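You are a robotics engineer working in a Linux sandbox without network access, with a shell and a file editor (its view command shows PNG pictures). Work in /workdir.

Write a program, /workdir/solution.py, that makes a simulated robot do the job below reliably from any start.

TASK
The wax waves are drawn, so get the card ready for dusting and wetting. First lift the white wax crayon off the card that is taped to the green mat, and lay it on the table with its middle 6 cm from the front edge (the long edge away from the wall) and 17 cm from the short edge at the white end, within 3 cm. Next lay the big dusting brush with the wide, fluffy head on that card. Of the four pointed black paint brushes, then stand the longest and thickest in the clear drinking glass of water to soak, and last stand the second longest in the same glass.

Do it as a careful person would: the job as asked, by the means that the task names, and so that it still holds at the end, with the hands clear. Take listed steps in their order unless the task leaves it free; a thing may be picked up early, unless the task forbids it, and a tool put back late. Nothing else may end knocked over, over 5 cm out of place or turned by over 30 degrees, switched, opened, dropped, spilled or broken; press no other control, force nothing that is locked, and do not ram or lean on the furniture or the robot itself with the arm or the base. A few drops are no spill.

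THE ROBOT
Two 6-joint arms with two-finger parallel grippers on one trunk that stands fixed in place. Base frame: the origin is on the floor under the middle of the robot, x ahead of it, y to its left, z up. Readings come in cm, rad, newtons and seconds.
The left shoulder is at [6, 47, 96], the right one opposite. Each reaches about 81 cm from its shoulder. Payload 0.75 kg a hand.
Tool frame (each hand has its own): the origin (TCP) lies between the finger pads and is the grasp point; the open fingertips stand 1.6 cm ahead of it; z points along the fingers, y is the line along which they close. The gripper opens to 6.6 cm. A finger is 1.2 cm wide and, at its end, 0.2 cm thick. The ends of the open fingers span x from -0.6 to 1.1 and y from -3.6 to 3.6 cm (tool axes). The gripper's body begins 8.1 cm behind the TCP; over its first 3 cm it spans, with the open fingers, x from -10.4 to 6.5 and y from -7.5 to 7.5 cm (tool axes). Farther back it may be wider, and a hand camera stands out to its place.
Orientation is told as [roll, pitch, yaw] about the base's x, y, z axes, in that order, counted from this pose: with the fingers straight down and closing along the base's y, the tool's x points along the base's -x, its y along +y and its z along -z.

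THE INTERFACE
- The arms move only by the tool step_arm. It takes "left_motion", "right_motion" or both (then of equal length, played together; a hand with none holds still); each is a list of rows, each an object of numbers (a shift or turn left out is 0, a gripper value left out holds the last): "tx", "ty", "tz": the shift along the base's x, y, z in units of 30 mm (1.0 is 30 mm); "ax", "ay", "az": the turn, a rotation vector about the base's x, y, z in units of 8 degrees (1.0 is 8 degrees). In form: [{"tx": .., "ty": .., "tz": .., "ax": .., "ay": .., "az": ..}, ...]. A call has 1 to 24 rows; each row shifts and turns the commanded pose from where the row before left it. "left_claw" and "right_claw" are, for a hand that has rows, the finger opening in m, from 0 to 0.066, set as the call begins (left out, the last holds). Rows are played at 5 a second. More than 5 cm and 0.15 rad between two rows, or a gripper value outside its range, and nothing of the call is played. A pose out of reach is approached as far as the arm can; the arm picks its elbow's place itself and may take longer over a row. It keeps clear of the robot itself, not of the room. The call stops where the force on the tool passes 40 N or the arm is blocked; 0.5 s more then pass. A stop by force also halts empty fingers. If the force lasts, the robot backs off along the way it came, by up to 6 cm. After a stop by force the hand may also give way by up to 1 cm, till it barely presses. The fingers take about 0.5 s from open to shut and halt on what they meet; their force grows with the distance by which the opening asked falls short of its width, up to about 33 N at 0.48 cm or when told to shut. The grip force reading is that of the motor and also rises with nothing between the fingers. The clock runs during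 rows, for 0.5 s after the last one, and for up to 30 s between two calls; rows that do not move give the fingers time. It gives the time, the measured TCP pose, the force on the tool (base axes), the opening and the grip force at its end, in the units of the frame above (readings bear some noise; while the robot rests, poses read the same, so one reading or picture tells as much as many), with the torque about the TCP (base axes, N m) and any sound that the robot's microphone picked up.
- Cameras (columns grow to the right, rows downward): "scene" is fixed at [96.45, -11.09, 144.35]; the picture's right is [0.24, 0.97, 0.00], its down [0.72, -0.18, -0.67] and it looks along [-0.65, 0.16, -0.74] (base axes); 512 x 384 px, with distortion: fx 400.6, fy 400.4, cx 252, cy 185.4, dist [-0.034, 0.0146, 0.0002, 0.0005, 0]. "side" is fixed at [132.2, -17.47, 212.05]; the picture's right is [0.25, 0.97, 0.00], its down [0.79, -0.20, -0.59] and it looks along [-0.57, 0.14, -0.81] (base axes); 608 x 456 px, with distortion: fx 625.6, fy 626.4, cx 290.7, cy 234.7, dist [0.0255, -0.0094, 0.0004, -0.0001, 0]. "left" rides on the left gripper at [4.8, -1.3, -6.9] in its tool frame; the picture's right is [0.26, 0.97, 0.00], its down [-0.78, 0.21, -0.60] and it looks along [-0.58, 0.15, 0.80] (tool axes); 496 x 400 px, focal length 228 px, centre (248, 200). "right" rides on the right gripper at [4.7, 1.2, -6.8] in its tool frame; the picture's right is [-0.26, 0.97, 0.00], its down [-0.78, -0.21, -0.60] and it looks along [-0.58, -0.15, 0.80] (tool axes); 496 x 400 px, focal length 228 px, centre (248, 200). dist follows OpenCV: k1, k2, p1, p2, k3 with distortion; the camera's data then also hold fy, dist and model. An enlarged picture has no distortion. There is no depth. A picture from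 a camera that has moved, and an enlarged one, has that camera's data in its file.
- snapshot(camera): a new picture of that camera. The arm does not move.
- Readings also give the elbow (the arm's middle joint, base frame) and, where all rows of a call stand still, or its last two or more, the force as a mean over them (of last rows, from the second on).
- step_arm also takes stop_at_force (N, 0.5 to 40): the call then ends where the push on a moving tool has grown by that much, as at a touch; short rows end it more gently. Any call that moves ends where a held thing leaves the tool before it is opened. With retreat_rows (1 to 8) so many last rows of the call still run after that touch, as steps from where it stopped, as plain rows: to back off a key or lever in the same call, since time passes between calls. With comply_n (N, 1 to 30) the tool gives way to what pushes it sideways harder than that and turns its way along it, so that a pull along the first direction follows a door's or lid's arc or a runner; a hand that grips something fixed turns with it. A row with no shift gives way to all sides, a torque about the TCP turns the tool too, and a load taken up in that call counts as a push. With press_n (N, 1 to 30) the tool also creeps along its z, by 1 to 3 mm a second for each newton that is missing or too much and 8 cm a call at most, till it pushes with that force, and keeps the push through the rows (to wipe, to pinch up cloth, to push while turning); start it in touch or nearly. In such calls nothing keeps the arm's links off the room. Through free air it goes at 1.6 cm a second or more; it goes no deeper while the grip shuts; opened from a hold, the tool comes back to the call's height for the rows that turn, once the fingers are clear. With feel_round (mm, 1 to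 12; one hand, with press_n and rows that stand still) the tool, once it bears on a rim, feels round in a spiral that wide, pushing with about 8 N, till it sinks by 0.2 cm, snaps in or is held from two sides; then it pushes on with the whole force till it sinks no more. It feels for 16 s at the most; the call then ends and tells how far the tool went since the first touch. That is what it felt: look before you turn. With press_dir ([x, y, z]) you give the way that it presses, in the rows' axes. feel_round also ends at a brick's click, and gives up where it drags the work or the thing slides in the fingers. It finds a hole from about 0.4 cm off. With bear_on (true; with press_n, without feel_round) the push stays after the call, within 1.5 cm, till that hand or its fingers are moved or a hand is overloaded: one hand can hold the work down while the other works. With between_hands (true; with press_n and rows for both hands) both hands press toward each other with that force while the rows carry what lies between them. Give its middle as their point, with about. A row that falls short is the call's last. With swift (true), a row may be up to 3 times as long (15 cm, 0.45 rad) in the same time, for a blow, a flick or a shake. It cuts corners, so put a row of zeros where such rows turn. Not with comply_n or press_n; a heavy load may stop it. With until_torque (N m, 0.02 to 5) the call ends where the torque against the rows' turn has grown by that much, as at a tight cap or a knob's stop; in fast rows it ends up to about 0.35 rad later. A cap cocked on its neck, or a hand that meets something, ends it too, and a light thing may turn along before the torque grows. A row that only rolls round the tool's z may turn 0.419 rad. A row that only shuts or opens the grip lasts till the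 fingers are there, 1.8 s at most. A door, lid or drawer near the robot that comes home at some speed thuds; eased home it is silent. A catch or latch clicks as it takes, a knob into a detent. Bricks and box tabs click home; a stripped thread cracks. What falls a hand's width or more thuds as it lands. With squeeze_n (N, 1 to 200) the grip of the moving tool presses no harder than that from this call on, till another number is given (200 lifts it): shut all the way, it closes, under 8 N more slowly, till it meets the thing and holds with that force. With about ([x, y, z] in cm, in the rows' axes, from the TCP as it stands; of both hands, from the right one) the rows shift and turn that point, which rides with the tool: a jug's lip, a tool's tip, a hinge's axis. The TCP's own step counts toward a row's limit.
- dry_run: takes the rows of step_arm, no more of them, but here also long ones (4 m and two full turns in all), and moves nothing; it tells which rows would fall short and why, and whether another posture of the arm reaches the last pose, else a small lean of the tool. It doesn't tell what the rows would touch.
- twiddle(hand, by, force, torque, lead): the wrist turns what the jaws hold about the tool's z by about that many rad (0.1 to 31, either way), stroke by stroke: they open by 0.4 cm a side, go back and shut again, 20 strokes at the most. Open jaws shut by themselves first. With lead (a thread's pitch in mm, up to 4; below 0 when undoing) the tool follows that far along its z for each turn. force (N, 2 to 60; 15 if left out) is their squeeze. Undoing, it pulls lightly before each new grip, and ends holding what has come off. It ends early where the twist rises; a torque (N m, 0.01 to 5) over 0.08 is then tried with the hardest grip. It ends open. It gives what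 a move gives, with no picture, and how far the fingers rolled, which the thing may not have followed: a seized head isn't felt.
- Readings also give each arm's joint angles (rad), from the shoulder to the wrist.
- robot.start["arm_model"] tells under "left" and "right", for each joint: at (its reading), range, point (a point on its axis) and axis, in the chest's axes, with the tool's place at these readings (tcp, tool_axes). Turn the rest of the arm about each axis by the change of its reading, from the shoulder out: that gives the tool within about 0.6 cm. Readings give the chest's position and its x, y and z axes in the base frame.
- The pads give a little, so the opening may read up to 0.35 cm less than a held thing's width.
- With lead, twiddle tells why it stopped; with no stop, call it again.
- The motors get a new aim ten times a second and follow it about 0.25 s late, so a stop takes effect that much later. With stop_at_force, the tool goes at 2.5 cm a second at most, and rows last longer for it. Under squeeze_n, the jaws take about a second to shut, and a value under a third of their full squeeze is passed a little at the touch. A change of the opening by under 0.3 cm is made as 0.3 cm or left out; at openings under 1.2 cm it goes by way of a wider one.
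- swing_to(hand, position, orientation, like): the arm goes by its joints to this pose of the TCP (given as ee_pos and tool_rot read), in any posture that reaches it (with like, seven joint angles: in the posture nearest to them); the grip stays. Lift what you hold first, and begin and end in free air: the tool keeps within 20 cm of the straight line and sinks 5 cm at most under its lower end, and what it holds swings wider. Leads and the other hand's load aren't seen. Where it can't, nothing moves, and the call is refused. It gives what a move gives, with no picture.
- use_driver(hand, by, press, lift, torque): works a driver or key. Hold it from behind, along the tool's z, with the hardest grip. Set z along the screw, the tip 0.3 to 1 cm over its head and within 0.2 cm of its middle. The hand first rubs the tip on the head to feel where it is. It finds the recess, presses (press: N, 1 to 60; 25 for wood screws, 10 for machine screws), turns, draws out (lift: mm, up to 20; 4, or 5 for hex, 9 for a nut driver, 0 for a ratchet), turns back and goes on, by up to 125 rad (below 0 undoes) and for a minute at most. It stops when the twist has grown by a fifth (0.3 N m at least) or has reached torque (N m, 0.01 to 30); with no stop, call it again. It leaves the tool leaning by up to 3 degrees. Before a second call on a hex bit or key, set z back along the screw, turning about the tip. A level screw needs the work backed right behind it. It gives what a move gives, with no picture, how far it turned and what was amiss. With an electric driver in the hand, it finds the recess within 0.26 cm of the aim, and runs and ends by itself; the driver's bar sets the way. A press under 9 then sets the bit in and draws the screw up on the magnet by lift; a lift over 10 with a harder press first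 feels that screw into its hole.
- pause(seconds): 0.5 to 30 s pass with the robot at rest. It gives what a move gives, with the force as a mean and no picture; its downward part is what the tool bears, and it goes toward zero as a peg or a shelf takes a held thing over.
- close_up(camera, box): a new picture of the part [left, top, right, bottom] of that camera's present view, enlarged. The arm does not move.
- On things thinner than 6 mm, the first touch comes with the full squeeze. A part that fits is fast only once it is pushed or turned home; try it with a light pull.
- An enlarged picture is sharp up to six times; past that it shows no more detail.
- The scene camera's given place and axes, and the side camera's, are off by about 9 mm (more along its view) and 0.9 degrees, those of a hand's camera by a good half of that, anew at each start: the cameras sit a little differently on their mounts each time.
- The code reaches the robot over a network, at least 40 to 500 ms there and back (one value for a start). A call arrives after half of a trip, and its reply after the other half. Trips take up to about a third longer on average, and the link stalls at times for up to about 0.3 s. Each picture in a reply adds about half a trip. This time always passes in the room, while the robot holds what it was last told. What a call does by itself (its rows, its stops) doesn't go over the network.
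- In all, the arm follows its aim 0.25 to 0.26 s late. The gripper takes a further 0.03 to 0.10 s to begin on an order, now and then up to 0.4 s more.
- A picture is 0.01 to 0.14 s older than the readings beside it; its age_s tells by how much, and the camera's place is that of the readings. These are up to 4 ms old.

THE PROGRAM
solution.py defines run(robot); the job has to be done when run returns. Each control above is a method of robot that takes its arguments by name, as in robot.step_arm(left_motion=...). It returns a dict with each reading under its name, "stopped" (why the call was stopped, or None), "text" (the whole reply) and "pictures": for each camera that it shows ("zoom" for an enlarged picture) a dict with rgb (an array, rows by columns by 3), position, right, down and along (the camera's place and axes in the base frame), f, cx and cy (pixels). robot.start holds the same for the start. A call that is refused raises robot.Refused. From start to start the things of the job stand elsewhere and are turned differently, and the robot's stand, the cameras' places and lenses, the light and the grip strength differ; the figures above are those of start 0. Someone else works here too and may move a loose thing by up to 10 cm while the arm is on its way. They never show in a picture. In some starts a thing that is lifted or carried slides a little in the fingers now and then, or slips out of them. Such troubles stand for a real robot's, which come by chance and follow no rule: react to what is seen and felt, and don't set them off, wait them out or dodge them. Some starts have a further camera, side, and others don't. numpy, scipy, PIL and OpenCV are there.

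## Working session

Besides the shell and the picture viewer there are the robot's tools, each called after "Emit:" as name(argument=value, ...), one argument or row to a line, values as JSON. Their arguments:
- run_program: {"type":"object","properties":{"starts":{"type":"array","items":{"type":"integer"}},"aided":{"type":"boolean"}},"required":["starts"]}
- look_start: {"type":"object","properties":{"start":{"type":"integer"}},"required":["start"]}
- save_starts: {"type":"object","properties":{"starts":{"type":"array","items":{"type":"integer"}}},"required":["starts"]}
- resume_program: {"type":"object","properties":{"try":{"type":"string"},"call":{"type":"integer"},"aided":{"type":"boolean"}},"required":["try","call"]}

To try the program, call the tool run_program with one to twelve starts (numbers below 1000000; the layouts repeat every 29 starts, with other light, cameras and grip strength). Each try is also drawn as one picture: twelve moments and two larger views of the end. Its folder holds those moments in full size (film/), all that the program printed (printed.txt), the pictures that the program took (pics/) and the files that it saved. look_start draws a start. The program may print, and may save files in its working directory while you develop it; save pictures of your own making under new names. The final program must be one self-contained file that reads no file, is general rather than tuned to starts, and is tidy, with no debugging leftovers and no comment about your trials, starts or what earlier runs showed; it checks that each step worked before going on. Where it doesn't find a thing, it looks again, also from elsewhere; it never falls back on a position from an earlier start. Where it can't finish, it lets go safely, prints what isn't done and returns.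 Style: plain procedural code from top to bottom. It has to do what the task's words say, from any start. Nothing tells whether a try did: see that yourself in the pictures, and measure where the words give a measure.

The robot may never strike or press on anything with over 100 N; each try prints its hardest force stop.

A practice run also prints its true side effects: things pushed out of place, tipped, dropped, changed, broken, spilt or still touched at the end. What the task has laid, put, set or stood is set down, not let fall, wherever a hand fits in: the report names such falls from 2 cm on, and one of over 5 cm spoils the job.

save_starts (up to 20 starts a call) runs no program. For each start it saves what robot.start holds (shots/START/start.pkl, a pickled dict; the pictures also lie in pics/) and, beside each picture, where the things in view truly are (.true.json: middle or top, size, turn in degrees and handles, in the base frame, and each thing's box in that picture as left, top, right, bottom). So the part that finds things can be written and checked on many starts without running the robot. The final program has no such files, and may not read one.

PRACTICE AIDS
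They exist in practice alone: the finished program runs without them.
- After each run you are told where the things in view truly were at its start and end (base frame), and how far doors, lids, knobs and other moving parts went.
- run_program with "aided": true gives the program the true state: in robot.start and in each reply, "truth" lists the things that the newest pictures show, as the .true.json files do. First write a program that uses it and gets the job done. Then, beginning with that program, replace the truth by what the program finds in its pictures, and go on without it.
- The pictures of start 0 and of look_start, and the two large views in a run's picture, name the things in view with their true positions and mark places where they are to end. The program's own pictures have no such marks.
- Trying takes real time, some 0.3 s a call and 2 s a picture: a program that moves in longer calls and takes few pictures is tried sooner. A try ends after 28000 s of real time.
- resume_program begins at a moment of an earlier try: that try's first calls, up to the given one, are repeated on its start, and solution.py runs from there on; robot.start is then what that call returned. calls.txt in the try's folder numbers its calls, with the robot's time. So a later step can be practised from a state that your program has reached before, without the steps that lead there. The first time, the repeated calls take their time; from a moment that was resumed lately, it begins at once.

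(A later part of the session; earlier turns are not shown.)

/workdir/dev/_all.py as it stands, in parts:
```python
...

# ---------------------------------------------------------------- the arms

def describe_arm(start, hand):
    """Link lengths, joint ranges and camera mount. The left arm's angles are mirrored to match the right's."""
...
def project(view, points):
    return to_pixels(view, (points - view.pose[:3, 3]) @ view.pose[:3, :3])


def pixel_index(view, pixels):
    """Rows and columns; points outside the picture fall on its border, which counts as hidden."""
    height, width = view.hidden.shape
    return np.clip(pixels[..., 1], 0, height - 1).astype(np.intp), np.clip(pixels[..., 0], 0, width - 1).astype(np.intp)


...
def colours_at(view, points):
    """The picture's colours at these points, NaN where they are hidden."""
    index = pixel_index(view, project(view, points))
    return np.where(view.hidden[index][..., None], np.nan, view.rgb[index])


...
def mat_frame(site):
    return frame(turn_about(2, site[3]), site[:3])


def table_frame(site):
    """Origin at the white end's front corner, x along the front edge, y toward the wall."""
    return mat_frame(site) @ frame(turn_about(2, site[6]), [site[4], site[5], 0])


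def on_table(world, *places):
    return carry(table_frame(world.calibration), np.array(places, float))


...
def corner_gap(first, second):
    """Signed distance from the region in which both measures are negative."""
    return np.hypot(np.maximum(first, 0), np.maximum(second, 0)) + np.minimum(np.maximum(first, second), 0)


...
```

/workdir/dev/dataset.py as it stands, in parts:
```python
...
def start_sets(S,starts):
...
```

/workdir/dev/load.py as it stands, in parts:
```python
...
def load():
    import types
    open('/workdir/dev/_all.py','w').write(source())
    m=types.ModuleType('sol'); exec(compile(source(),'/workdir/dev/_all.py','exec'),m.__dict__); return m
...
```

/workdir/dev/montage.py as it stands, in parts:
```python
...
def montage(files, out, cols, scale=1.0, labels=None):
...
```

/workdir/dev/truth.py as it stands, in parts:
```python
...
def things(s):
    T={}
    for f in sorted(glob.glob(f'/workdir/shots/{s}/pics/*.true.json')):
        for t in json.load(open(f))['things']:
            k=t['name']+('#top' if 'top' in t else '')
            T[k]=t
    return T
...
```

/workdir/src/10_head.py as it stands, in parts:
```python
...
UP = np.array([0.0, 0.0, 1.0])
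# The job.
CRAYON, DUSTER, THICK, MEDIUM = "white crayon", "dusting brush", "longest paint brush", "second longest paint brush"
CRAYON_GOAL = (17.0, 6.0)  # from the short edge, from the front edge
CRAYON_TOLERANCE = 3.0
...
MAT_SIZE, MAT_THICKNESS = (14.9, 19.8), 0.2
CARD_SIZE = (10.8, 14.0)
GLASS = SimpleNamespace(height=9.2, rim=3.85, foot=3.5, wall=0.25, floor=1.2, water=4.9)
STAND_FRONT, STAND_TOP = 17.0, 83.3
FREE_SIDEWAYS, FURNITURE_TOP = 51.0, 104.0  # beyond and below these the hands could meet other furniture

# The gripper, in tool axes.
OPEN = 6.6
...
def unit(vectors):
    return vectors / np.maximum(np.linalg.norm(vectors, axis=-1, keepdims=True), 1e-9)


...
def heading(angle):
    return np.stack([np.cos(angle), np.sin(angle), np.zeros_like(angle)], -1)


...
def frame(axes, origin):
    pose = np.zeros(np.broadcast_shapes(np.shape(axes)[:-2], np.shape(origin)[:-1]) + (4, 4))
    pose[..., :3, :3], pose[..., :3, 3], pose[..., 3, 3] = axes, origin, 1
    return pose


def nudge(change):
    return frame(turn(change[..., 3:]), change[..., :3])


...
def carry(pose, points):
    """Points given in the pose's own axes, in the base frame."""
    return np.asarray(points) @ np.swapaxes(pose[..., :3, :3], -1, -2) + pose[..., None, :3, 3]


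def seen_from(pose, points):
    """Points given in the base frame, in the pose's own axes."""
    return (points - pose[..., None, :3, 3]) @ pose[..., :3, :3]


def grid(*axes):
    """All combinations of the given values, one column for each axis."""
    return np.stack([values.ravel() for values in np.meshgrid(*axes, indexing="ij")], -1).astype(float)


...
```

```bash
cd /workdir && python - <<'E'
p='src/10_head.py'; s=open(p).read()
s=s.replace('''CRAYON, DUSTER, THICK, MEDIUM = "white crayon", "dusting brush", "longest paint brush", "second longest paint brush"
''','''CRAYON, DUSTER, GLASS = "white crayon", "dusting brush", "glass"
THICK, MEDIUM, THIN = "longest paint brush", "second longest paint brush", "third longest paint brush"
''')
s=s.replace('''GLASS = SimpleNamespace(height=9.2, rim=3.85, foot=3.5, wall=0.25, floor=1.2, water=4.9)
''','''GLASS_HEIGHT, GLASS_FLOOR, GLASS_RIM, GLASS_INSIDE, WATER_LEVEL = 9.2, 1.2, 3.85, 3.2, 4.9
''')
s=s.replace('''# The gripper, in tool axes.''','''# How a stretch of a rod should look: the picture's channel (black, orange, dark), and the weights of
# that channel on the rod, of the channel beside the rod, and of a constant.
BLACK, ORANGE, HAIR, PRINT = (0, 2, -1, -1), (1, 2, -1, -1), (2, 2.4, -1.4, -1), (2, 6, -5, -1)
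BARE, WRAPPER, ANY = (0, -1, 1, 0), (2, -2, 2, 0), (0, 0, 0, 0)
# The crayon and the brushes are rods. From butt to tip: distance, radius, and the look from there on.
PROFILES = {
    CRAYON: [(0, 0.4, WRAPPER), (0.8, 0.4, PRINT), (2.1, 0.4, WRAPPER), (2.7, 0.4, ANY), (5.0, 0.4, WRAPPER),
             (5.55, 0.4, PRINT), (6.85, 0.4, WRAPPER), (7.45, 0.36, WRAPPER), (8.8, 0.15, WRAPPER)],
    DUSTER: [(0, 0.28, BLACK), (3, 0.6, BLACK), (7, 0.88, BLACK), (9, 0.97, BLACK), (11.3, 0.82, BARE),
             (14.8, 0.6, HAIR), (18, 1.55, HAIR), (19.8, 0.9, BARE)],
    THICK: [(0, 0.2, BLACK), (5, 0.42, BLACK), (10.5, 0.57, BLACK), (14.55, 0.55, BARE), (19.15, 0.38, ORANGE),
            (20.5, 0.53, ORANGE), (21.7, 0.3, ANY), (22.5, 0.05, BARE)],
    MEDIUM: [(0, 0.15, BLACK), (5, 0.3, BLACK), (10, 0.44, BLACK), (13.3, 0.37, BARE), (17.5, 0.27, ORANGE),
             (18.4, 0.33, ORANGE), (19.1, 0.22, ANY), (20, 0.05, BARE)],
    THIN: [(0, 0.12, BLACK), (9, 0.3, BLACK), (12.3, 0.26, BARE), (16.2, 0.2, ORANGE), (17.4, 0.16, ANY), (18.2, 0.05, BARE)]}
RESTING = {CRAYON: (0.42, 0), DUSTER: (1.0, 0.05), THICK: (0.55, 0), MEDIUM: (0.42, 0.01), THIN: (0.3, 0)}  # height, slope

# The gripper, in tool axes.''')
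s=s.replace('''

# ---------------------------------------------------------------- the arms''','''
# ---------------------------------------------------------------- the arms''')
s=s.rstrip('\n')+'''


def climb(score, spread, count=300):
    """The values near zero that score best, by a random search that narrows from the given spread."""
    random = np.random.default_rng(0)
    trials = np.zeros((1, len(spread)))
    for scale in (1, 0.5, 0.3, 0.15, 0.08, 0.04):
        trials = np.concatenate([trials, trials[random.integers(len(trials), size=count)] + scale * random.normal(size=(count, len(spread)))])
        trials = trials[np.argsort(-score(trials * spread))[:count // 40]]
    return trials[0] * spread


'''
open(p,'w').write(s)
E
cat > src/40_things.py <<'E'
# ---------------------------------------------------------------- the shapes of the things

def table_height(world):
    return world.calibration[2]


def table_inset(world, points):
    """How far points lie inside the table's front and short edges."""
    return seen_from(table_frame(world.calibration), points)[..., :2].min(-1)


def ground_height(world, points):
    """The height of the table or the mat under these points."""
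    on_mat = np.all(np.abs(seen_from(mat_frame(world.calibration), points)[..., :2]) < np.divide(MAT_SIZE, 2), -1)
    return table_height(world) + MAT_THICKNESS * on_mat


def length(name):
    return PROFILES[name][-1][0]


def radius_at(name, along):
    """A rod's radius at distances from its middle. A rod's pose has its x axis toward the tip."""
    return np.interp(along + length(name) / 2, *np.array([row[:2] for row in PROFILES[name]]).T)


def rod_points(poses, along):
    return carry(poses, np.outer(along, [1, 0, 0]))


def rod_balls(name, poses):
    along = np.linspace(-0.5, 0.5, 21) * length(name)
    centres = rod_points(poses, along)
    return np.concatenate([centres, np.broadcast_to(radius_at(name, along)[:, None], centres.shape[:-1] + (1,))], -1)


def rod_pose(middles, ways):
    across = unit(np.cross(UP, ways))
    return frame(np.stack([ways, across, np.cross(ways, across)], -1), middles)


def lying(world, name, middles, yaws):
    """Poses of a rod at rest on the table."""
    height, slope = RESTING[name]
    middles = middles * [1, 1, 0] + (ground_height(world, middles)[:, None] + height) * UP
    return rod_pose(middles, unit(heading(yaws) + slope * UP))


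def standing(name, glass, bearings, leans, outward, sideways):
    """Poses of a brush with its tip on the glass's floor, so far off the centre, and its butt toward the bearing."""
    toward = heading(bearings)
    tips = glass[:3, 3] + GLASS_FLOOR * UP - outward[:, None] * toward + sideways[:, None] * np.cross(UP, toward)
    ways = -np.sin(leans)[:, None] * toward - np.cos(leans)[:, None] * UP
    return rod_pose(tips - length(name) / 2 * ways, ways)


def is_upright(pose):
    return pose[2, 0] < -0.5


def thing_gaps(name, pose, balls):
    """Each ball's gap to a thing. The glass counts as solid."""
    x, y, z = np.moveaxis((balls[..., :3] - pose[:3, 3]) @ pose[:3, :3], -1, 0)
    if name == GLASS:
        return corner_gap(np.hypot(x, y) - GLASS_RIM - 0.4, z - GLASS_HEIGHT - 0.3) - balls[..., 3]
    beyond = np.maximum(np.abs(x) - length(name) / 2, 0)
    return np.sqrt(beyond ** 2 + y ** 2 + z ** 2) - radius_at(name, x) - balls[..., 3]


# ---------------------------------------------------------------- finding the things

def ramp(values, low, high):
    return np.clip((values - low) / (high - low), 0, 1)


def add_channels(world, view):
    """How black, how orange and how dark each pixel is against the table's white, and its log brightness."""
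    table = colours_at(view, on_table(world, *grid(np.arange(1, 47), np.arange(1, 50), [0])))
    table = table[np.isfinite(table[:, 0])]
    if len(table) > 300 or view.camera not in world.whites:
        world.whites[view.camera] = np.median(table if len(table) > 30 else view.rgb.reshape(-1, 3), 0)
    red, green, blue = cv2.split(cv2.GaussianBlur(view.rgb, (0, 0), 0.6) / world.whites[view.camera].astype(np.float32))
    light, warmth = (red + green + blue) / 3, (red - blue) / (red + blue + 0.05)
    black = ramp(light, 0.68, 0.38) * ramp(green - red, 0.2, 0.1) * ramp(red - blue, 0.24, 0.12)
    channels = np.stack([black, ramp(warmth, 0.15, 0.3), ramp(light, 1.0, 0.35), np.log(light + 0.05)], -1)
    view.channels = np.where(view.hidden[..., None], np.nan, channels).astype(np.float32)


def sample(view, points, channel):
    return view.channels[pixel_index(view, project(view, points)) + (channel,)]


def rod_evidence(view, name, poses, spacing):
    """How well a view bears out a rod at these poses, and how much of it shows, both as shares of the whole."""
    profile = PROFILES[name]
    distances = np.arange(spacing / 2 - 1.5, length(name) + 1.5, spacing)
    looks = np.array([row[2] for row in profile])[np.searchsorted([row[0] for row in profile], distances) - 1]
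    along = distances - length(name) / 2
    radii = np.where(np.abs(along) < length(name) / 2, radius_at(name, along), 0.3)
    offsets = radii[:, None] * [-0.6, 0, 0.6, -1, 1] + [0, 0, 0, -0.3, 0.3]
    across = unit(np.cross(poses[:, :3, 0], poses[:, :3, 3] - view.pose[:3, 3]))
    values = sample(view, rod_points(poses, along)[:, :, None] + offsets[..., None] * across[:, None, None], looks[:, :1].astype(int))
    scores = np.clip(looks[:, 1] * values[..., :3].mean(-1) + looks[:, 2] * values[..., 3:].mean(-1) + looks[:, 3], -1, 1)
    painted = looks[:, 3] < 0
    return np.nansum(scores, -1) / painted.sum(), np.isfinite(scores[:, painted]).mean(-1)


def rod_scores(views, name, poses, spacing=None):
    spacing = spacing or length(name) / 50
    return np.sum([rod_evidence(view, name, poses, spacing) for view in views], 0)


def fit_rod(views, name, pose, spread, pivot=0.0, trust=0.003):
    """The pose near this one that fits best. The spread is in the rod's axes, with turns about a point along it."""
    spread, hinge = np.array(spread) + 1e-9, frame(np.eye(3), [pivot, 0, 0])

    def poses(changes):
        return pose @ hinge @ nudge(changes) @ np.linalg.inv(hinge)

    best = poses(climb(lambda changes: rod_scores(views, name, poses(changes))[0] - trust * ((changes / spread) ** 2).sum(-1), spread))
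    score, shown = rod_scores(views, name, best[None])[:, 0]
    return SimpleNamespace(pose=best, quality=score / max(shown, 0.5), shown=shown)


def lying_candidates(world, view, name):
    """Poses on the table in which a painted part of the rod covers a small dark spot of the view."""
    height = RESTING[name][0]
    cells = on_table(world, *grid(np.arange(-2, 60, 0.35), np.arange(-2, 56, 0.35), [height]))
    ring = 2 * heading(np.arange(8) * np.pi / 4)
    contrast = sample(view, cells, 2) - np.nan_to_num(sample(view, cells[:, None] + ring, 2), nan=1).mean(1)
    spots = cells[contrast > (0.15 if name == CRAYON else 0.35)][::1 if name == CRAYON else 2]
    spot, yaws = grid(np.arange(len(spots)), np.radians(np.arange(0, 360, 5))).T
    anchor = 1.8 if name == CRAYON else 0.0
    return lying(world, name, spots[spot.astype(int)] - anchor * heading(yaws), yaws)


def overlaps(things, name, poses):
    """Whether a rod at these poses would lie in the place of another one."""
    balls = rod_balls(name, poses)
    shares = [(thing_gaps(other, pose, balls) < -0.1).mean(-1) for other, pose in things.items() if other not in (name, GLASS)]
    return np.sum(shares, 0) > 0.3 if shares else np.zeros(len(poses), bool)


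def search_rod(world, views, name):
    """The best fits of a rod in different places on the table."""
    found = []
    for view in views:
        poses = lying_candidates(world, view, name)
        if len(poses):
            rough = np.concatenate([rod_scores([view], name, part, length(name) / 12)[0] for part in np.array_split(poses, len(poses) // 5000 + 1)])
            found.append(poses[np.argsort(-rough)[:1500]])
    poses = np.concatenate(found) if found else np.zeros((0, 4, 4))
    poses = poses[~overlaps(world.things, name, poses)]
    poses = poses[np.argsort(-rod_scores(views, name, poses)[0])]
    fits = []
    while len(poses) and len(fits) < 3:
        fits.append(fit_rod(views, name, poses[0], LYING_SPREAD))
        poses = poses[np.linalg.norm(poses[:, :3, 3] - poses[0, :3, 3], axis=1) > 4]
    return sorted(fits, key=lambda fit: -fit.quality * fit.shown)


def glass_scores(views, places):
    """How well the views show the glass's dark rim and the edge of its water at these places, and how much shows."""
    ring = heading(np.arange(32) * np.pi / 16)[:, None]
    rim = ring * (GLASS_RIM + np.array([[0], [-0.5], [0.5]])) + GLASS_HEIGHT * UP
    water = ring * np.array([[3.05], [3.85]]) + WATER_LEVEL * UP
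    total = np.zeros((2, len(places)))
    for view in views:
        on_rim, on_water = (sample(view, places[:, None, None] + points, 3) for points in (rim, water))
        scores = np.concatenate([(on_rim[..., 1:].min(-1) - on_rim[..., 0]) / 0.3, (on_water[..., 1] - on_water[..., 0]) / 0.25], -1)
        total += np.nansum(np.clip(scores, -0.5, 1), -1) / 64, np.isfinite(scores).mean(-1)
    return total


def search_glass(world, views):
    places = on_table(world, *grid(np.arange(0, 50, 0.4), np.arange(0, 45, 0.4), [0]))
    place = places[np.concatenate([glass_scores(views, part)[0] for part in np.array_split(places, 8)]).argmax()]
    place = place + climb(lambda shifts: glass_scores(views, place + shifts)[0], np.array([0.3, 0.3, 0]), 80)
    score, shown = glass_scores(views, place[None])[:, 0]
    return SimpleNamespace(pose=frame(np.eye(3), place), quality=score / max(shown, 0.5), shown=shown)


LYING_SPREAD = [1.0, 0.3, 0, 0, 0, 0.04]


E
cat > dev/t9.py <<'E'
from dataset import *
import time
S=load()
mode=sys.argv[1]
for s,w,views,T in start_sets(S,range(int(sys.argv[2]),int(sys.argv[3]))):
    w.whites={}
    if mode=='scene': views=views[:1]
    for v in views: S.add_channels(w,v)
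    t=time.time(); out=f'{s:2d} {len(views)}'
    g=S.search_glass(w,views); out+=f" G {g.quality:.2f}/{g.shown:.1f} e{np.linalg.norm((g.pose-T['glass'])[:2,3]):.1f}" if 'glass' in T else ' G?'
    for n in (S.DUSTER,S.THICK,S.MEDIUM,S.CRAYON):
        f=S.search_rod(w,views,n)
        if not f or n not in T: out+=' | -'; continue
        d=np.linalg.inv(T[n])@f[0].pose
        out+=f" | {f[0].quality:.2f}/{f[0].shown:.1f} ({max([x.quality for x in f[1:]],default=-1):.2f}) {d[0,3]:4.1f} {d[1,3]:4.1f} {np.degrees(np.arctan2(d[1,0],d[0,0])):3.0f}"
        if f[0].quality>.4: w.things[n]=f[0].pose
    print(out,f'{time.time()-t:.1f}s')
E
python dev/t9.py scene 0 24
```

```text
 0 1 G 0.23/1.0 e43.9 | 0.79/1.0 (0.49)  0.6 -0.1   1 | 0.93/1.0 (0.52)  0.0  0.0  -0 | 0.76/1.0 (0.52) -0.1 -0.0   0 | 2.06/1.0 (1.82) 29.6 -34.3  -3 12.1s
 1 1 G 0.36/1.0 e1.1 | 0.48/1.0 (0.47) -12.9 -6.3  86 | 0.85/1.0 (0.42)  0.2 -0.0  -0 | 0.69/1.0 (0.48)  0.1 -0.0   1 | 1.83/1.0 (1.80) -7.9 -4.0 116 12.4s
 2 1 G 0.26/1.0 e0.1 | 0.88/1.0 (0.47)  0.5 -0.2   0 | 0.91/1.0 (0.52) -0.1 -0.0  -0 | 0.87/1.0 (0.63) -0.1 -0.0  -0 | 1.81/1.0 (1.72) -10.7  7.0 -52 9.3s
 3 1 G 0.29/1.0 e21.2 | 0.75/1.0 (0.44)  0.1 -0.2  -0 | 0.85/1.0 (0.54) -0.1  0.1   0 | 0.75/1.0 (0.58) -0.1 -0.1   0 | 1.64/1.0 (1.61)  1.5 -9.5 171 8.9s
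 4 1 G 0.32/1.0 e0.0 | 0.79/1.0 (0.44)  0.4  0.1   0 | 0.89/1.0 (0.47) -0.1  0.1   0 | 0.79/1.0 (0.50) -0.0  0.0  -1 | 1.80/1.0 (1.79) -8.4 -0.0 -90 4.0s
 5 1 G 0.63/1.0 e0.1 | 0.82/1.0 (0.48)  0.3  0.0  -0 | 0.88/1.0 (0.47) -0.1  0.1  -0 | 0.87/1.0 (0.49) -0.4  0.0   0 | 2.12/1.0 (1.78) 12.3 17.7 -169 3.5s
 6 1 G 0.44/1.0 e1.0 | 0.79/1.0 (0.47)  0.3  0.1  -0 | 0.87/1.0 (0.48)  0.3  0.1  -0 | 0.90/1.0 (0.51) -0.1 -0.0  -0 | 1.81/1.0 (1.76) -8.3 -0.1 -90 3.8s
 7 1 G 0.39/1.0 e0.2 | 0.81/1.0 (0.46)  0.2  0.0  -0 | 0.86/1.0 (0.47) -0.0  0.2  -0 | 0.85/1.0 (0.53) -0.0  0.0  -1 | 1.68/1.0 (1.64)  1.8 -9.8 170 3.7s
 8 1 G 0.43/1.0 e0.2 | 0.45/1.0 (0.41) -2.8 28.4   5 | 0.90/1.0 (0.50)  0.3  0.1  -0 | 0.84/1.0 (0.64)  0.3 -0.0  -1 | 2.42/1.0 (2.36) -7.2 -14.8  88 5.9s
 9 1 G 0.22/1.0 e20.3 | 0.83/1.0 (0.45)  0.5  0.1   0 | 0.91/1.0 (0.51) -0.1  0.1  -0 | 0.50/0.9 (0.41) 16.7 -30.7   1 | 1.75/1.0 (1.64) -7.2 -4.8 113 10.5s
10 1 G 0.27/1.0 e23.9 | 0.69/1.0 (0.45)  0.5 -0.2  -0 | 0.80/1.0 (0.41)  0.0 -0.1  -0 | 0.69/1.0 (0.61)  0.0 -0.1   0 | 1.88/1.0 (1.80) -9.3 -16.3 -108 10.8s
11 1 G 0.30/1.0 e30.0 | 0.83/1.0 (0.50)  0.5  0.1  -0 | 0.82/1.0 (0.47) -0.0 -0.1  -1 | 0.90/1.0 (0.56) -0.3 -0.0   0 | 2.12/1.0 (1.94)  8.1 16.7  11 10.1s
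12 1 G 0.30/1.0 e13.2 | 0.76/1.0 (0.48)  0.3 -0.1   1 | 0.94/1.0 (0.47)  0.0 -0.1  -0 | 0.72/1.0 (0.56)  0.0 -0.1  -0 | 1.89/1.0 (1.84) -11.6 -25.4 101 13.6s
13 1 G 0.39/1.0 e0.2 | 0.81/1.0 (0.48)  0.5 -0.1   0 | 0.90/1.0 (0.49)  0.0  0.0   0 | 0.57/1.0 (0.49) -0.4  0.0  -0 | 1.83/1.0 (1.75) -7.5 -16.1 -87 10.6s
14 1 G 0.62/1.0 e0.5 | 0.71/1.0 (0.55)  0.4 -0.1   1 | 0.83/1.0 (0.45) -0.1 -0.3  -0 | 0.59/1.0 (0.44) -0.0  0.2  -0 | 2.09/1.0 (1.69) -7.4 -15.0  91 12.4s
15 1 G 0.26/1.0 e40.3 | 0.78/1.0 (0.47)  0.0 -0.1   1 | 0.92/1.0 (0.48)  0.1  0.0  -0 | 0.92/1.0 (0.57)  0.0 -0.0  -0 | 2.18/1.0 (1.90) 29.7 -34.0   7 11.2s
16 1 G 0.28/1.0 e24.5 | 0.84/1.0 (0.46)  0.7 -0.1   0 | 0.87/1.0 (0.46) -0.1  0.1   0 | 0.81/1.0 (0.49) -0.1 -0.0  -0 | 1.87/1.0 (1.70) 12.8 17.9  11 10.8s
17 1 G 0.50/1.0 e0.2 | 0.65/1.0 (0.47) -0.2  0.2   1 | 0.92/1.0 (0.46)  0.1 -0.1  -0 | 0.87/1.0 (0.60) -0.3 -0.0  -0 | 1.99/1.0 (1.63) -7.6 -2.7 114 9.7s
18 1 G 0.41/1.0 e0.4 | 0.75/1.0 (0.46)  0.3 -0.1   1 | 0.88/1.0 (0.40)  0.2 -0.1  -0 | 0.87/1.0 (0.51) -0.0 -0.1  -0 | 1.75/1.0 (1.70)  3.2 -10.0 -157 12.2s
19 1 G 0.32/1.0 e0.8 | 0.84/1.0 (0.47)  0.7 -0.1   1 | 0.91/1.0 (0.43) -0.0  0.1   0 | 0.70/1.0 (0.42) -0.2 -0.0   0 | 1.68/1.0 (1.65)  5.9 16.6  11 8.7s
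20 1 G 0.35/1.0 e21.3 | 0.50/1.0 (0.48) 17.6  8.5 -95 | 0.51/0.8 (0.51) 34.8  4.3  91 | 0.96/1.0 (0.59) -0.1 -0.0   1 | 2.14/1.0 (2.06) 15.9  1.0 -49 12.2s
21 1 G 0.22/1.0 e33.7 | 0.82/1.0 (0.47)  0.4 -0.1   1 | 0.87/1.0 (0.47) -0.1  0.1  -0 | 0.62/1.0 (0.47) -0.2  0.0   0 | 1.88/1.0 (1.75) 20.5 19.4 -170 10.7s
22 1 G 0.48/1.0 e0.2 | 0.84/1.0 (0.45)  0.6  0.1   0 | 0.95/1.0 (0.54) -0.1  0.0  -0 | 0.91/1.0 (0.59) -0.2  0.0  -0 | 2.04/1.0 (1.72) -7.2 -5.2 114 10.7s
23 1 G 0.22/1.0 e22.4 | 0.65/1.0 (0.45) -0.1  0.2   1 | 0.91/1.0 (0.50) -0.1  0.1   0 | 0.70/1.0 (0.51) -0.3  0.0  -0 | 1.99/1.0 (1.97) 29.4 -34.4  -3 11.0s
```

```bash
cd /workdir && cat > dev/t10.py <<'E'
from dataset import *
S=load(); ims=[]
for s,w,views,T in start_sets(S,range(32)):
    for v in views[:1]+(views[1:2] if s<16 else []):
        p=S.project(v,T['glass'][:3,3]); k=v.focal/np.linalg.norm(T['glass'][:3,3]-v.pose[:3,3])*7.5
        M=np.array([[80/k,0,80-p[0]*80/k],[0,80/k,80-p[1]*80/k]])
        ims.append(cv2.warpAffine(v.rgb[...,::-1].astype(np.uint8),M,(160,160),flags=cv2.INTER_CUBIC))
montage(ims,'dev/m1.png',10,1)
E
python dev/t10.py
```

```text
(no output)
```

View /workdir/dev/m1.png

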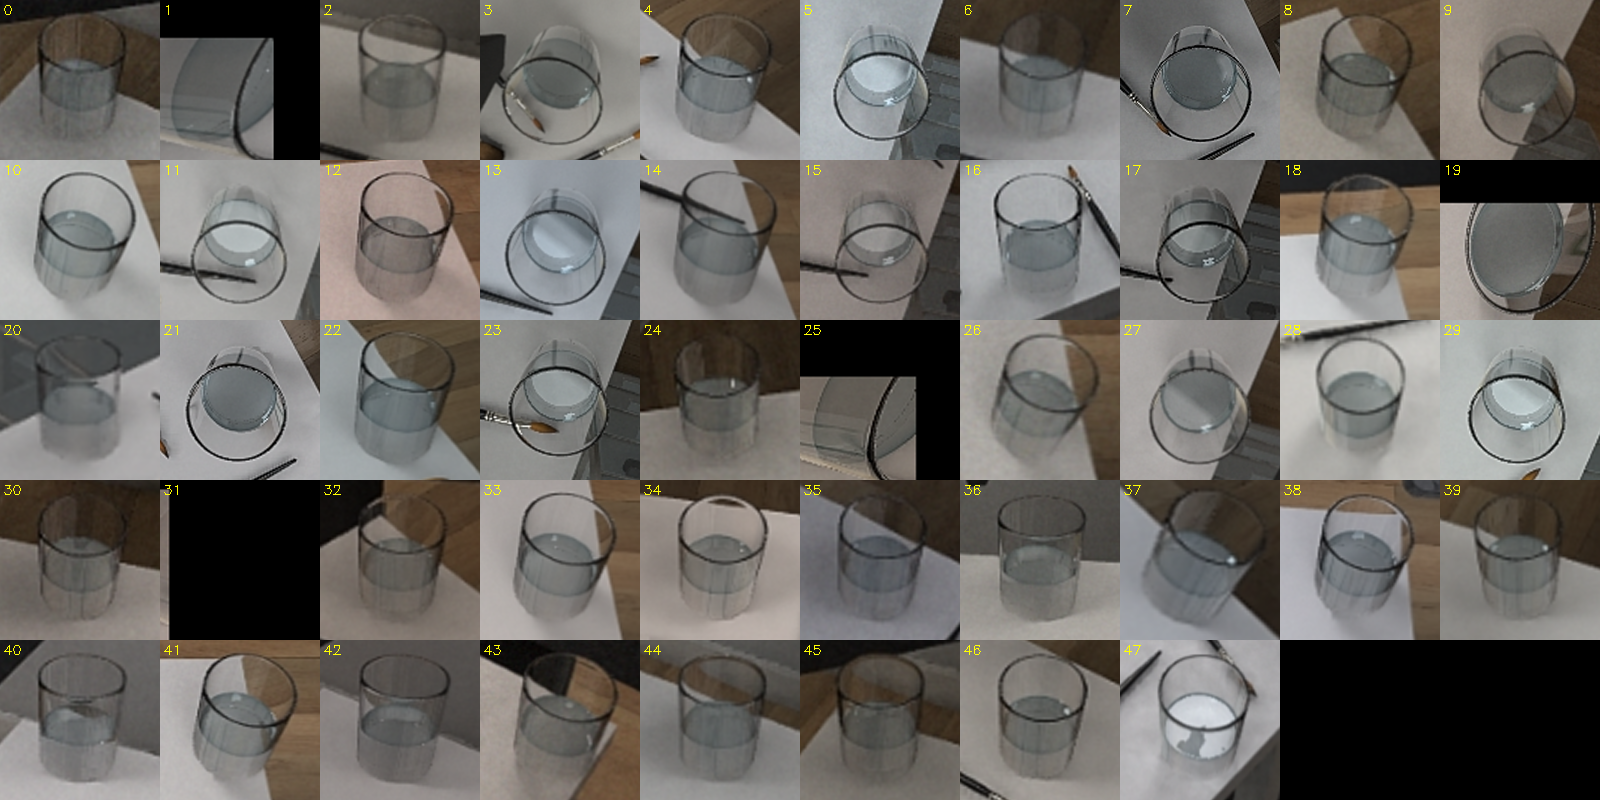

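```bash
cd /workdir && python - <<'E'
p='src/40_things.py'; s=open(p).read()
s=s.replace('''    """How black, how orange and how dark each pixel is against the table's white, and its log brightness."""''','''    """How black, how orange and how dark each pixel is against the table's white, its log brightness and its coolness."""''')
s=s.replace("np.log(light + 0.05)], -1)","np.log(light + 0.1),\n                         cv2.GaussianBlur((green + blue - 2 * red) / (light + 0.1), (0, 0), 1.2)], -1)")
s=s.replace('''    scores = np.clip(looks[:, 1] * values[..., :3].mean(-1) + looks[:, 2] * values[..., 3:].mean(-1) + looks[:, 3], -1, 1)
    painted = looks[:, 3] < 0
''','''    painted = looks[:, 3] < 0
    scores = np.clip(looks[:, 1] * values[..., :3].mean(-1) + looks[:, 2] * values[..., 3:].mean(-1) + looks[:, 3], -1, painted * 1.0)
''')
a=s.index("def glass_scores"); b=s.index("def search_glass")
s=s[:a]+'''def glass_scores(views, places, count=32):
    """How well the views show the glass's dark rim and its bluish water at these places, and how much shows."""
    ring = heading(np.arange(count) * 2 * np.pi / count)[:, None]
    rim = ring * (GLASS_RIM + np.array([[0], [-0.45], [0.45]])) + GLASS_HEIGHT * UP
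    water = ring * (WATER_RADIUS + np.array([[-0.5], [0.5]])) + WATER_LEVEL * UP
    total = np.zeros((2, len(places)))
    for view in views:
        light, cool = sample(view, places[:, None, None] + rim, 3), sample(view, places[:, None, None] + water, 4)
        ridge = np.clip((light[..., 1:].min(-1) - light[..., 0]) / 0.2, -0.3, 1)
        tint = np.clip((cool[..., 0] - cool[..., 1]) / 0.08, -1, 1) * (cool[..., 0] < 0.5)
        total += (2 * np.nansum(ridge, -1) + np.nansum(tint, -1)) / (3 * count), np.isfinite(ridge).mean(-1)
    return total


'''+s[b:]
open(p,'w').write(s)
p='src/10_head.py'; s=open(p).read()
s=s.replace("GLASS_HEIGHT, GLASS_FLOOR, GLASS_RIM, GLASS_INSIDE, WATER_LEVEL = 9.2, 1.2, 3.85, 3.2, 4.9","GLASS_HEIGHT, GLASS_FLOOR, GLASS_RIM, WATER_RADIUS, WATER_LEVEL = 9.2, 1.2, 3.85, 3.4, 4.9")
open(p,'w').write(s)
E
cat > dev/t11.py <<'E'
from dataset import *
S=load(); D=[]
for s,w,views,T in start_sets(S,range(40)):
    w.whites={}
    for v in views: S.add_channels(w,v)
    D.append((w,views,T))
def total():
    return np.mean([S.glass_scores([v],T['glass'][None,:3,3]-[0,0,4.6])[0,0] for w,views,T in D for v in views])
for name,vals in dict(GLASS_RIM=np.arange(3.6,4.1,.05),GLASS_HEIGHT=np.arange(8.8,9.5,.1),WATER_RADIUS=np.arange(3,3.9,.1),WATER_LEVEL=np.arange(4,6,.2)).items():
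    r=[]
    for x in vals: setattr(S,name,x); r.append(total())
    setattr(S,name,vals[np.argmax(r)]); print(name,vals[np.argmax(r)].round(2),np.array(r)*10)
for w,views,T in D:
    places=S.on_table(w,*S.grid(np.arange(0,50,.4),np.arange(0,45,.4),[0])); out=''
    for vs in (views[:1],views):
        sc=S.glass_scores(vs,places,16); far=np.linalg.norm((places-T['glass'][:3,3])[:,:2],axis=1)>2
        g=S.search_glass(w,vs); out+=f"   {sc[0][~far].max():.2f} false {sc[0][far].max():.2f} q {g.quality:.2f} e {np.linalg.norm((g.pose-T['glass'])[:2,3]):.2f}"
    print(out)
E
time python dev/t11.py
```

```text
GLASS_RIM 3.9 [1.52 1.93 2.37 2.78 3.05 3.23 3.27 3.12 2.78 2.29]
GLASS_HEIGHT 9.1 [2.79 3.02 3.28 3.39 3.27 2.93 2.38]
WATER_RADIUS 3.2 [3.35 3.4  3.43 3.42 3.39 3.35 3.28 3.18 3.06]
WATER_LEVEL 4.0 [3.6  3.58 3.54 3.49 3.45 3.41 3.35 3.27 3.17 3.08]
   0.41 false 0.19 q 0.51 e 0.06   0.50 false 0.22 q 0.49 e 0.22
   0.32 false 0.19 q 0.50 e 0.11   0.95 false 0.22 q 0.65 e 0.04
   0.66 false 0.24 q 0.74 e 0.10   0.83 false 0.23 q 0.69 e 0.29
   0.38 false 0.17 q 0.42 e 0.06   0.78 false 0.25 q 0.61 e 0.20
   0.51 false 0.22 q 0.79 e 0.06   1.30 false 0.27 q 0.73 e 0.10
   0.75 false 0.18 q 0.92 e 0.07   1.13 false 0.23 q 0.85 e 0.15
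   0.75 false 0.21 q 0.87 e 0.13   1.33 false 0.27 q 0.80 e 0.06
   0.66 false 0.21 q 0.75 e 0.14   1.24 false 0.25 q 0.78 e 0.10
   0.53 false 0.22 q 0.81 e 0.06   1.00 false 0.24 q 0.82 e 0.06
   0.51 false 0.20 q 0.55 e 0.08   0.66 false 0.35 q 0.58 e 0.20
   0.22 false 0.16 q 0.34 e 0.14   0.70 false 0.23 q 0.60 e 0.21
   0.74 false 0.18 q 0.74 e 0.05   0.92 false 0.30 q 0.50 e 0.14
   0.40 false 0.19 q 0.47 e 0.33   0.50 false 0.30 q 0.47 e 0.31
   0.55 false 0.20 q 0.73 e 0.03   1.12 false 0.31 q 0.72 e 0.10
   0.58 false 0.17 q 0.78 e 0.25   0.95 false 0.24 q 0.73 e 0.10
   0.43 false 0.21 q 0.50 e 0.12   0.43 false 0.16 q 0.50 e 0.12
   0.39 false 0.18 q 0.52 e 0.05   0.49 false 0.17 q 0.64 e 0.07
   0.67 false 0.18 q 0.84 e 0.06   0.97 false 0.29 q 0.60 e 0.09
   0.50 false 0.18 q 0.63 e 0.03   1.08 false 0.23 q 0.62 e 0.14
   0.46 false 0.23 q 0.57 e 0.05   0.48 false 0.26 q 0.54 e 0.17
   0.42 false 0.19 q 0.59 e 0.21   1.30 false 0.31 q 0.73 e 0.16
   0.46 false 0.18 q 0.57 e 0.09   0.46 false 0.18 q 0.57 e 0.09
   0.63 false 0.25 q 0.78 e 0.04   0.73 false 0.34 q 0.51 e 0.68
   0.47 false 0.19 q 0.61 e 0.12   0.47 false 0.20 q 0.61 e 0.12
   0.43 false 0.24 q 0.52 e 0.09   1.22 false 0.29 q 0.66 e 0.07
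   0.64 false 0.22 q 0.86 e 0.09   1.02 false 0.25 q 0.78 e 0.08
   0.54 false 0.19 q 0.64 e 0.14   0.57 false 0.57 q 0.38 e 2.35
   0.43 false 0.18 q 0.55 e 0.19   0.68 false 0.28 q 0.46 e 0.32
   0.47 false 0.21 q 0.57 e 0.26   0.58 false 0.27 q 0.57 e 0.07
   0.43 false 0.20 q 0.53 e 0.06   0.67 false 0.25 q 0.66 e 0.06
   0.65 false 0.17 q 0.81 e 0.07   1.38 false 0.29 q 0.82 e 0.04
   0.66 false 0.19 q 0.76 e 0.19   0.89 false 0.20 q 0.52 e 0.49
   0.20 false 0.19 q 0.30 e 0.19   0.87 false 0.21 q 0.62 e 0.20
   0.58 false 0.21 q 0.72 e 0.16   0.58 false 0.22 q 0.72 e 0.16
   0.68 false 0.19 q 0.89 e 0.03   0.97 false 0.30 q 0.82 e 0.13
   0.81 false 0.18 q 0.90 e 0.04   1.44 false 0.23 q 0.85 e 0.11
   0.36 false 0.17 q 0.42 e 0.05   0.98 false 0.26 q 0.63 e 0.25
   0.43 false 0.19 q 0.72 e 0.08   0.67 false 0.23 q 0.51 e 0.42
   0.45 false 0.15 q 0.59 e 0.06   0.62 false 0.21 q 0.64 e 0.21
   0.54 false 0.20 q 0.69 e 0.11   0.54 false 0.25 q 0.69 e 0.11
real	1m43.712s
user	1m36.010s
sys	0m5.799s
```

```bash
cd /workdir && python - <<'E'
p='src/10_head.py'; s=open(p).read()
s=s.replace("9.2, 1.2, 3.85, 3.4, 4.9","9.1, 1.2, 3.88, 3.2, 4.0")
s=s.replace("(14.8, 0.6, HAIR), (18, 1.55, HAIR), (19.8, 0.9, BARE)]","(15.0, 0.6, HAIR), (18, 1.5, HAIR), (19.4, 1.0, ANY), (19.8, 0.9, ANY)]")
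open(p,'w').write(s)
p='src/40_things.py'; s=open(p).read()
a=s.index("def lying_candidates"); b=s.index("def overlaps")
s=s[:a]+'''def lying_candidates(world, view, name):
    """Poses on the table that put a brush's middle on a black line, or the crayon's band on a dark spot."""
    cells = on_table(world, *grid(np.arange(-2, 60, 0.3), np.arange(-2, 56, 0.3), [RESTING[name][0] + 0.1]))
    ring = cells[:, None] + (1.2 if name == CRAYON else 1.8) * heading(np.arange(8) * np.pi / 4)
    if name == CRAYON:
        spots, anchor = cells[sample(view, cells, 2) - np.sort(sample(view, ring, 2))[:, -2] > 0.12], 1.8
    else:
        spots, anchor = cells[sample(view, cells, 0) - np.sort(sample(view, ring, 0))[:, 4] > 0.5], 0.0
    spot, yaws = grid(np.arange(0, len(spots), len(spots) // 400 + 1), np.radians(np.arange(0, 360, 5))).T
    return lying(world, name, spots[spot.astype(int)] - anchor * heading(yaws), yaws)


'''+s[b:]
s=s.replace("glass_scores(views, part)[0]","glass_scores(views, part, 16)[0]")
s=s.replace('''        if len(poses):
            rough = np.concatenate([rod_scores([view], name, part, length(name) / 12)[0] for part in np.array_split(poses, len(poses) // 5000 + 1)])
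            found.append(poses[np.argsort(-rough)[:1500]])
    poses = np.concatenate(found) if found else np.zeros((0, 4, 4))
''','''        found.append(poses[np.argsort(-rod_scores([view], name, poses, length(name) / 13)[0])[:500]])
    poses = np.concatenate(found)
''')
s=s.replace("def fit_rod(views, name, pose, spread, pivot=0.0, trust=0.003):","def fit_rod(views, name, pose, spread, pivot=0.0, trust=0.003):")
open(p,'w').write(s)
E
export OPENBLAS_NUM_THREADS=1; python dev/t9.py scene 0 24
```

```text
 0 1 G 0.49/1.0 e0.1 | 0.83/1.0 (0.58)  0.5 -0.1   1 | 0.93/1.0 (0.51)  0.0  0.0   0 | 0.76/1.0 (0.51) -0.1 -0.0   0 | 0.94/1.0 (0.94)  7.5 16.0 -26 4.7s
 1 1 G 0.48/1.0 e0.1 | 0.42/1.0 (0.39) 16.3  9.7  86 | 0.40/1.0 (0.32) -0.8 16.0 -91 | 0.67/1.0 (0.35) -0.1 -0.0   1 | 0.95/1.0 (0.94) -10.4  4.6  73 4.1s
 2 1 G 0.73/1.0 e0.0 | 0.88/1.0 (0.67)  0.5 -0.1   0 | 0.91/1.0 (0.48) -0.1 -0.0  -1 | 0.86/1.0 (0.63) -0.1 -0.0  -0 | 0.93/1.0 (0.92) -7.3 -10.6 -52 5.7s
 3 1 G 0.41/1.0 e0.1 | 0.80/1.0 (0.52)  0.6 -0.1   0 | 0.85/1.0 (0.48) -0.1  0.0   0 | 0.73/1.0 (0.49)  0.0 -0.0   0 | 0.89/1.0 (0.84)  7.4 16.1 -24 4.7s
 4 1 G 0.79/1.0 e0.1 | 0.85/1.0 (0.59)  0.5  0.0  -0 | 0.89/1.0 (0.38) -0.1  0.1   0 | 0.78/1.0 (0.50)  0.1  0.1   0 | 0.96/1.0 (0.92) -10.6  6.7 -52 4.9s
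 5 1 G 0.92/1.0 e0.1 | 0.88/1.0 (0.59)  0.5  0.0  -0 | 0.87/1.0 (0.41) -0.1  0.2   0 | 0.87/1.0 (0.48) -0.3  0.0   0 | 0.89/1.0 (0.85) 27.5  7.4 -79 5.7s
 6 1 G 0.85/1.0 e0.1 | 0.84/1.0 (0.62)  0.4  0.1   0 | 0.84/1.0 (0.43) -0.0  0.1   0 | 0.90/1.0 (0.50) -0.1 -0.0  -0 | 0.98/1.0 (0.86) -10.6  6.9 -53 5.5s
 7 1 G 0.76/1.0 e0.1 | 0.86/1.0 (0.62)  0.4 -0.0   0 | 0.84/1.0 (0.42) -0.0  0.2  -0 | 0.81/1.0 (0.51) -0.0  0.0  -1 | 0.87/1.0 (0.82) -9.4  1.1  73 3.6s
 8 1 G 0.81/1.0 e0.1 | 0.47/1.0 (0.35) 14.2  6.8 -89 | 0.47/1.0 (0.36) -8.8 -16.4  -9 | 0.81/0.7 (0.46) 26.8 52.3  91 | 0.92/1.0 (0.92) -10.3 -33.5  51 4.1s
 9 1 G 0.57/1.0 e0.1 | 0.90/1.0 (0.60)  0.5  0.1   0 | 0.89/1.0 (0.39) -0.1  0.1  -0 | 0.71/1.0 (0.38) -0.1  0.0   1 | 0.89/1.0 (0.83) -9.4  1.4  73 4.5s
10 1 G 0.33/1.0 e0.1 | 0.76/1.0 (0.46)  1.0 -0.1   1 | 0.80/1.0 (0.41)  0.0 -0.1  -0 | 0.68/1.0 (0.61)  0.0 -0.1   0 | 0.96/1.0 (0.94) -10.9  7.0 -50 5.1s
11 1 G 0.73/1.0 e0.1 | 0.82/1.0 (0.63)  0.5  0.1  -0 | 0.82/1.0 (0.38)  0.1 -0.1  -0 | 0.90/1.0 (0.56) -0.3 -0.0   0 | 0.82/1.0 (0.78) 17.5 16.9 -51 4.1s
12 1 G 0.47/1.0 e0.3 | 0.82/1.0 (0.55)  0.4 -0.2   0 | 0.94/1.0 (0.46)  0.0 -0.1  -0 | 0.72/1.0 (0.55)  0.0 -0.1  -0 | 0.93/1.0 (0.93) -13.7 -22.7  72 3.6s
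13 1 G 0.74/1.0 e0.0 | 0.86/1.0 (0.45)  0.4 -0.2  -0 | 0.90/1.0 (0.37)  0.1  0.0  -0 | 0.57/1.0 (0.56)  0.2 -0.0  -0 | 0.92/1.0 (0.81) -13.4 -23.3  74 3.6s
14 1 G 0.77/1.0 e0.2 | 0.74/1.0 (0.53)  0.3 -0.3   0 | 0.83/1.0 (0.26) -0.0 -0.3  -0 | 0.59/1.0 (0.40)  0.0  0.2  -0 | 0.98/1.0 (0.88) -11.0 -30.7 -33 5.6s
15 1 G 0.51/1.0 e0.1 | 0.83/1.0 (0.55)  0.4 -0.1   0 | 0.92/1.0 (0.46)  0.1  0.0  -0 | 0.92/1.0 (0.55) -0.0 -0.0  -0 | 0.97/1.0 (0.97) 10.3 16.7 -137 3.7s
16 1 G 0.53/1.0 e0.1 | 0.88/1.0 (0.57)  0.5 -0.1   0 | 0.86/1.0 (0.45) -0.1  0.1  -0 | 0.80/1.0 (0.48) -0.1 -0.0   0 | 0.90/1.0 (0.90)  3.7 -1.5 144 4.6s
17 1 G 0.82/1.0 e0.1 | 0.71/1.0 (0.61)  1.0  0.3   1 | 0.91/1.0 (0.45)  0.1 -0.2  -0 | 0.87/1.0 (0.59) -0.3 -0.0  -0 | 0.84/1.0 (0.82) -9.3  1.3  71 3.3s
18 1 G 0.64/1.0 e0.1 | 0.82/1.0 (0.52)  0.7 -0.2   0 | 0.88/1.0 (0.43)  0.2 -0.1  -0 | 0.87/1.0 (0.50) -0.0 -0.1  -0 | 0.95/1.0 (0.94) -10.4  4.6  75 4.9s
19 1 G 0.58/1.0 e0.0 | 0.87/1.0 (0.56)  0.6 -0.1   0 | 0.91/1.0 (0.48) -0.0  0.1   0 | 0.70/1.0 (0.43) -0.2 -0.0   0 | 0.90/1.0 (0.87) -9.7  1.4  72 3.7s
20 1 G 0.59/1.0 e0.2 | 0.63/1.0 (0.43) 17.6  8.2 -95 | 0.43/1.0 (0.36)  7.3 -13.0  93 | 0.37/1.0 (0.46) -9.9 -5.5 179 | 0.95/1.0 (0.93) 14.0 13.6  59 4.7s
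21 1 G 0.57/1.0 e0.1 | 0.88/1.0 (0.59)  0.6 -0.1   0 | 0.86/1.0 (0.42) -0.1  0.1  -0 | 0.62/1.0 (0.46) -0.2  0.0  -0 | 0.95/1.0 (0.88) -7.4 -10.4 -53 3.0s
22 1 G 0.79/1.0 e0.1 | 0.90/1.0 (0.61)  0.6  0.1  -0 | 0.92/1.0 (0.53) -0.1  0.1  -0 | 0.89/1.0 (0.57) -0.2  0.1   0 | 0.86/1.0 (0.78) -9.3  1.3  72 2.0s
23 1 G 0.61/1.0 e0.2 | 0.68/1.0 (0.59)  0.4  0.1  -1 | 0.91/1.0 (0.50) -0.1  0.1   0 | 0.70/1.0 (0.42) -0.1 -0.0  -0 | 0.93/1.0 (0.91) -10.7  7.0 -50 2.2s
```

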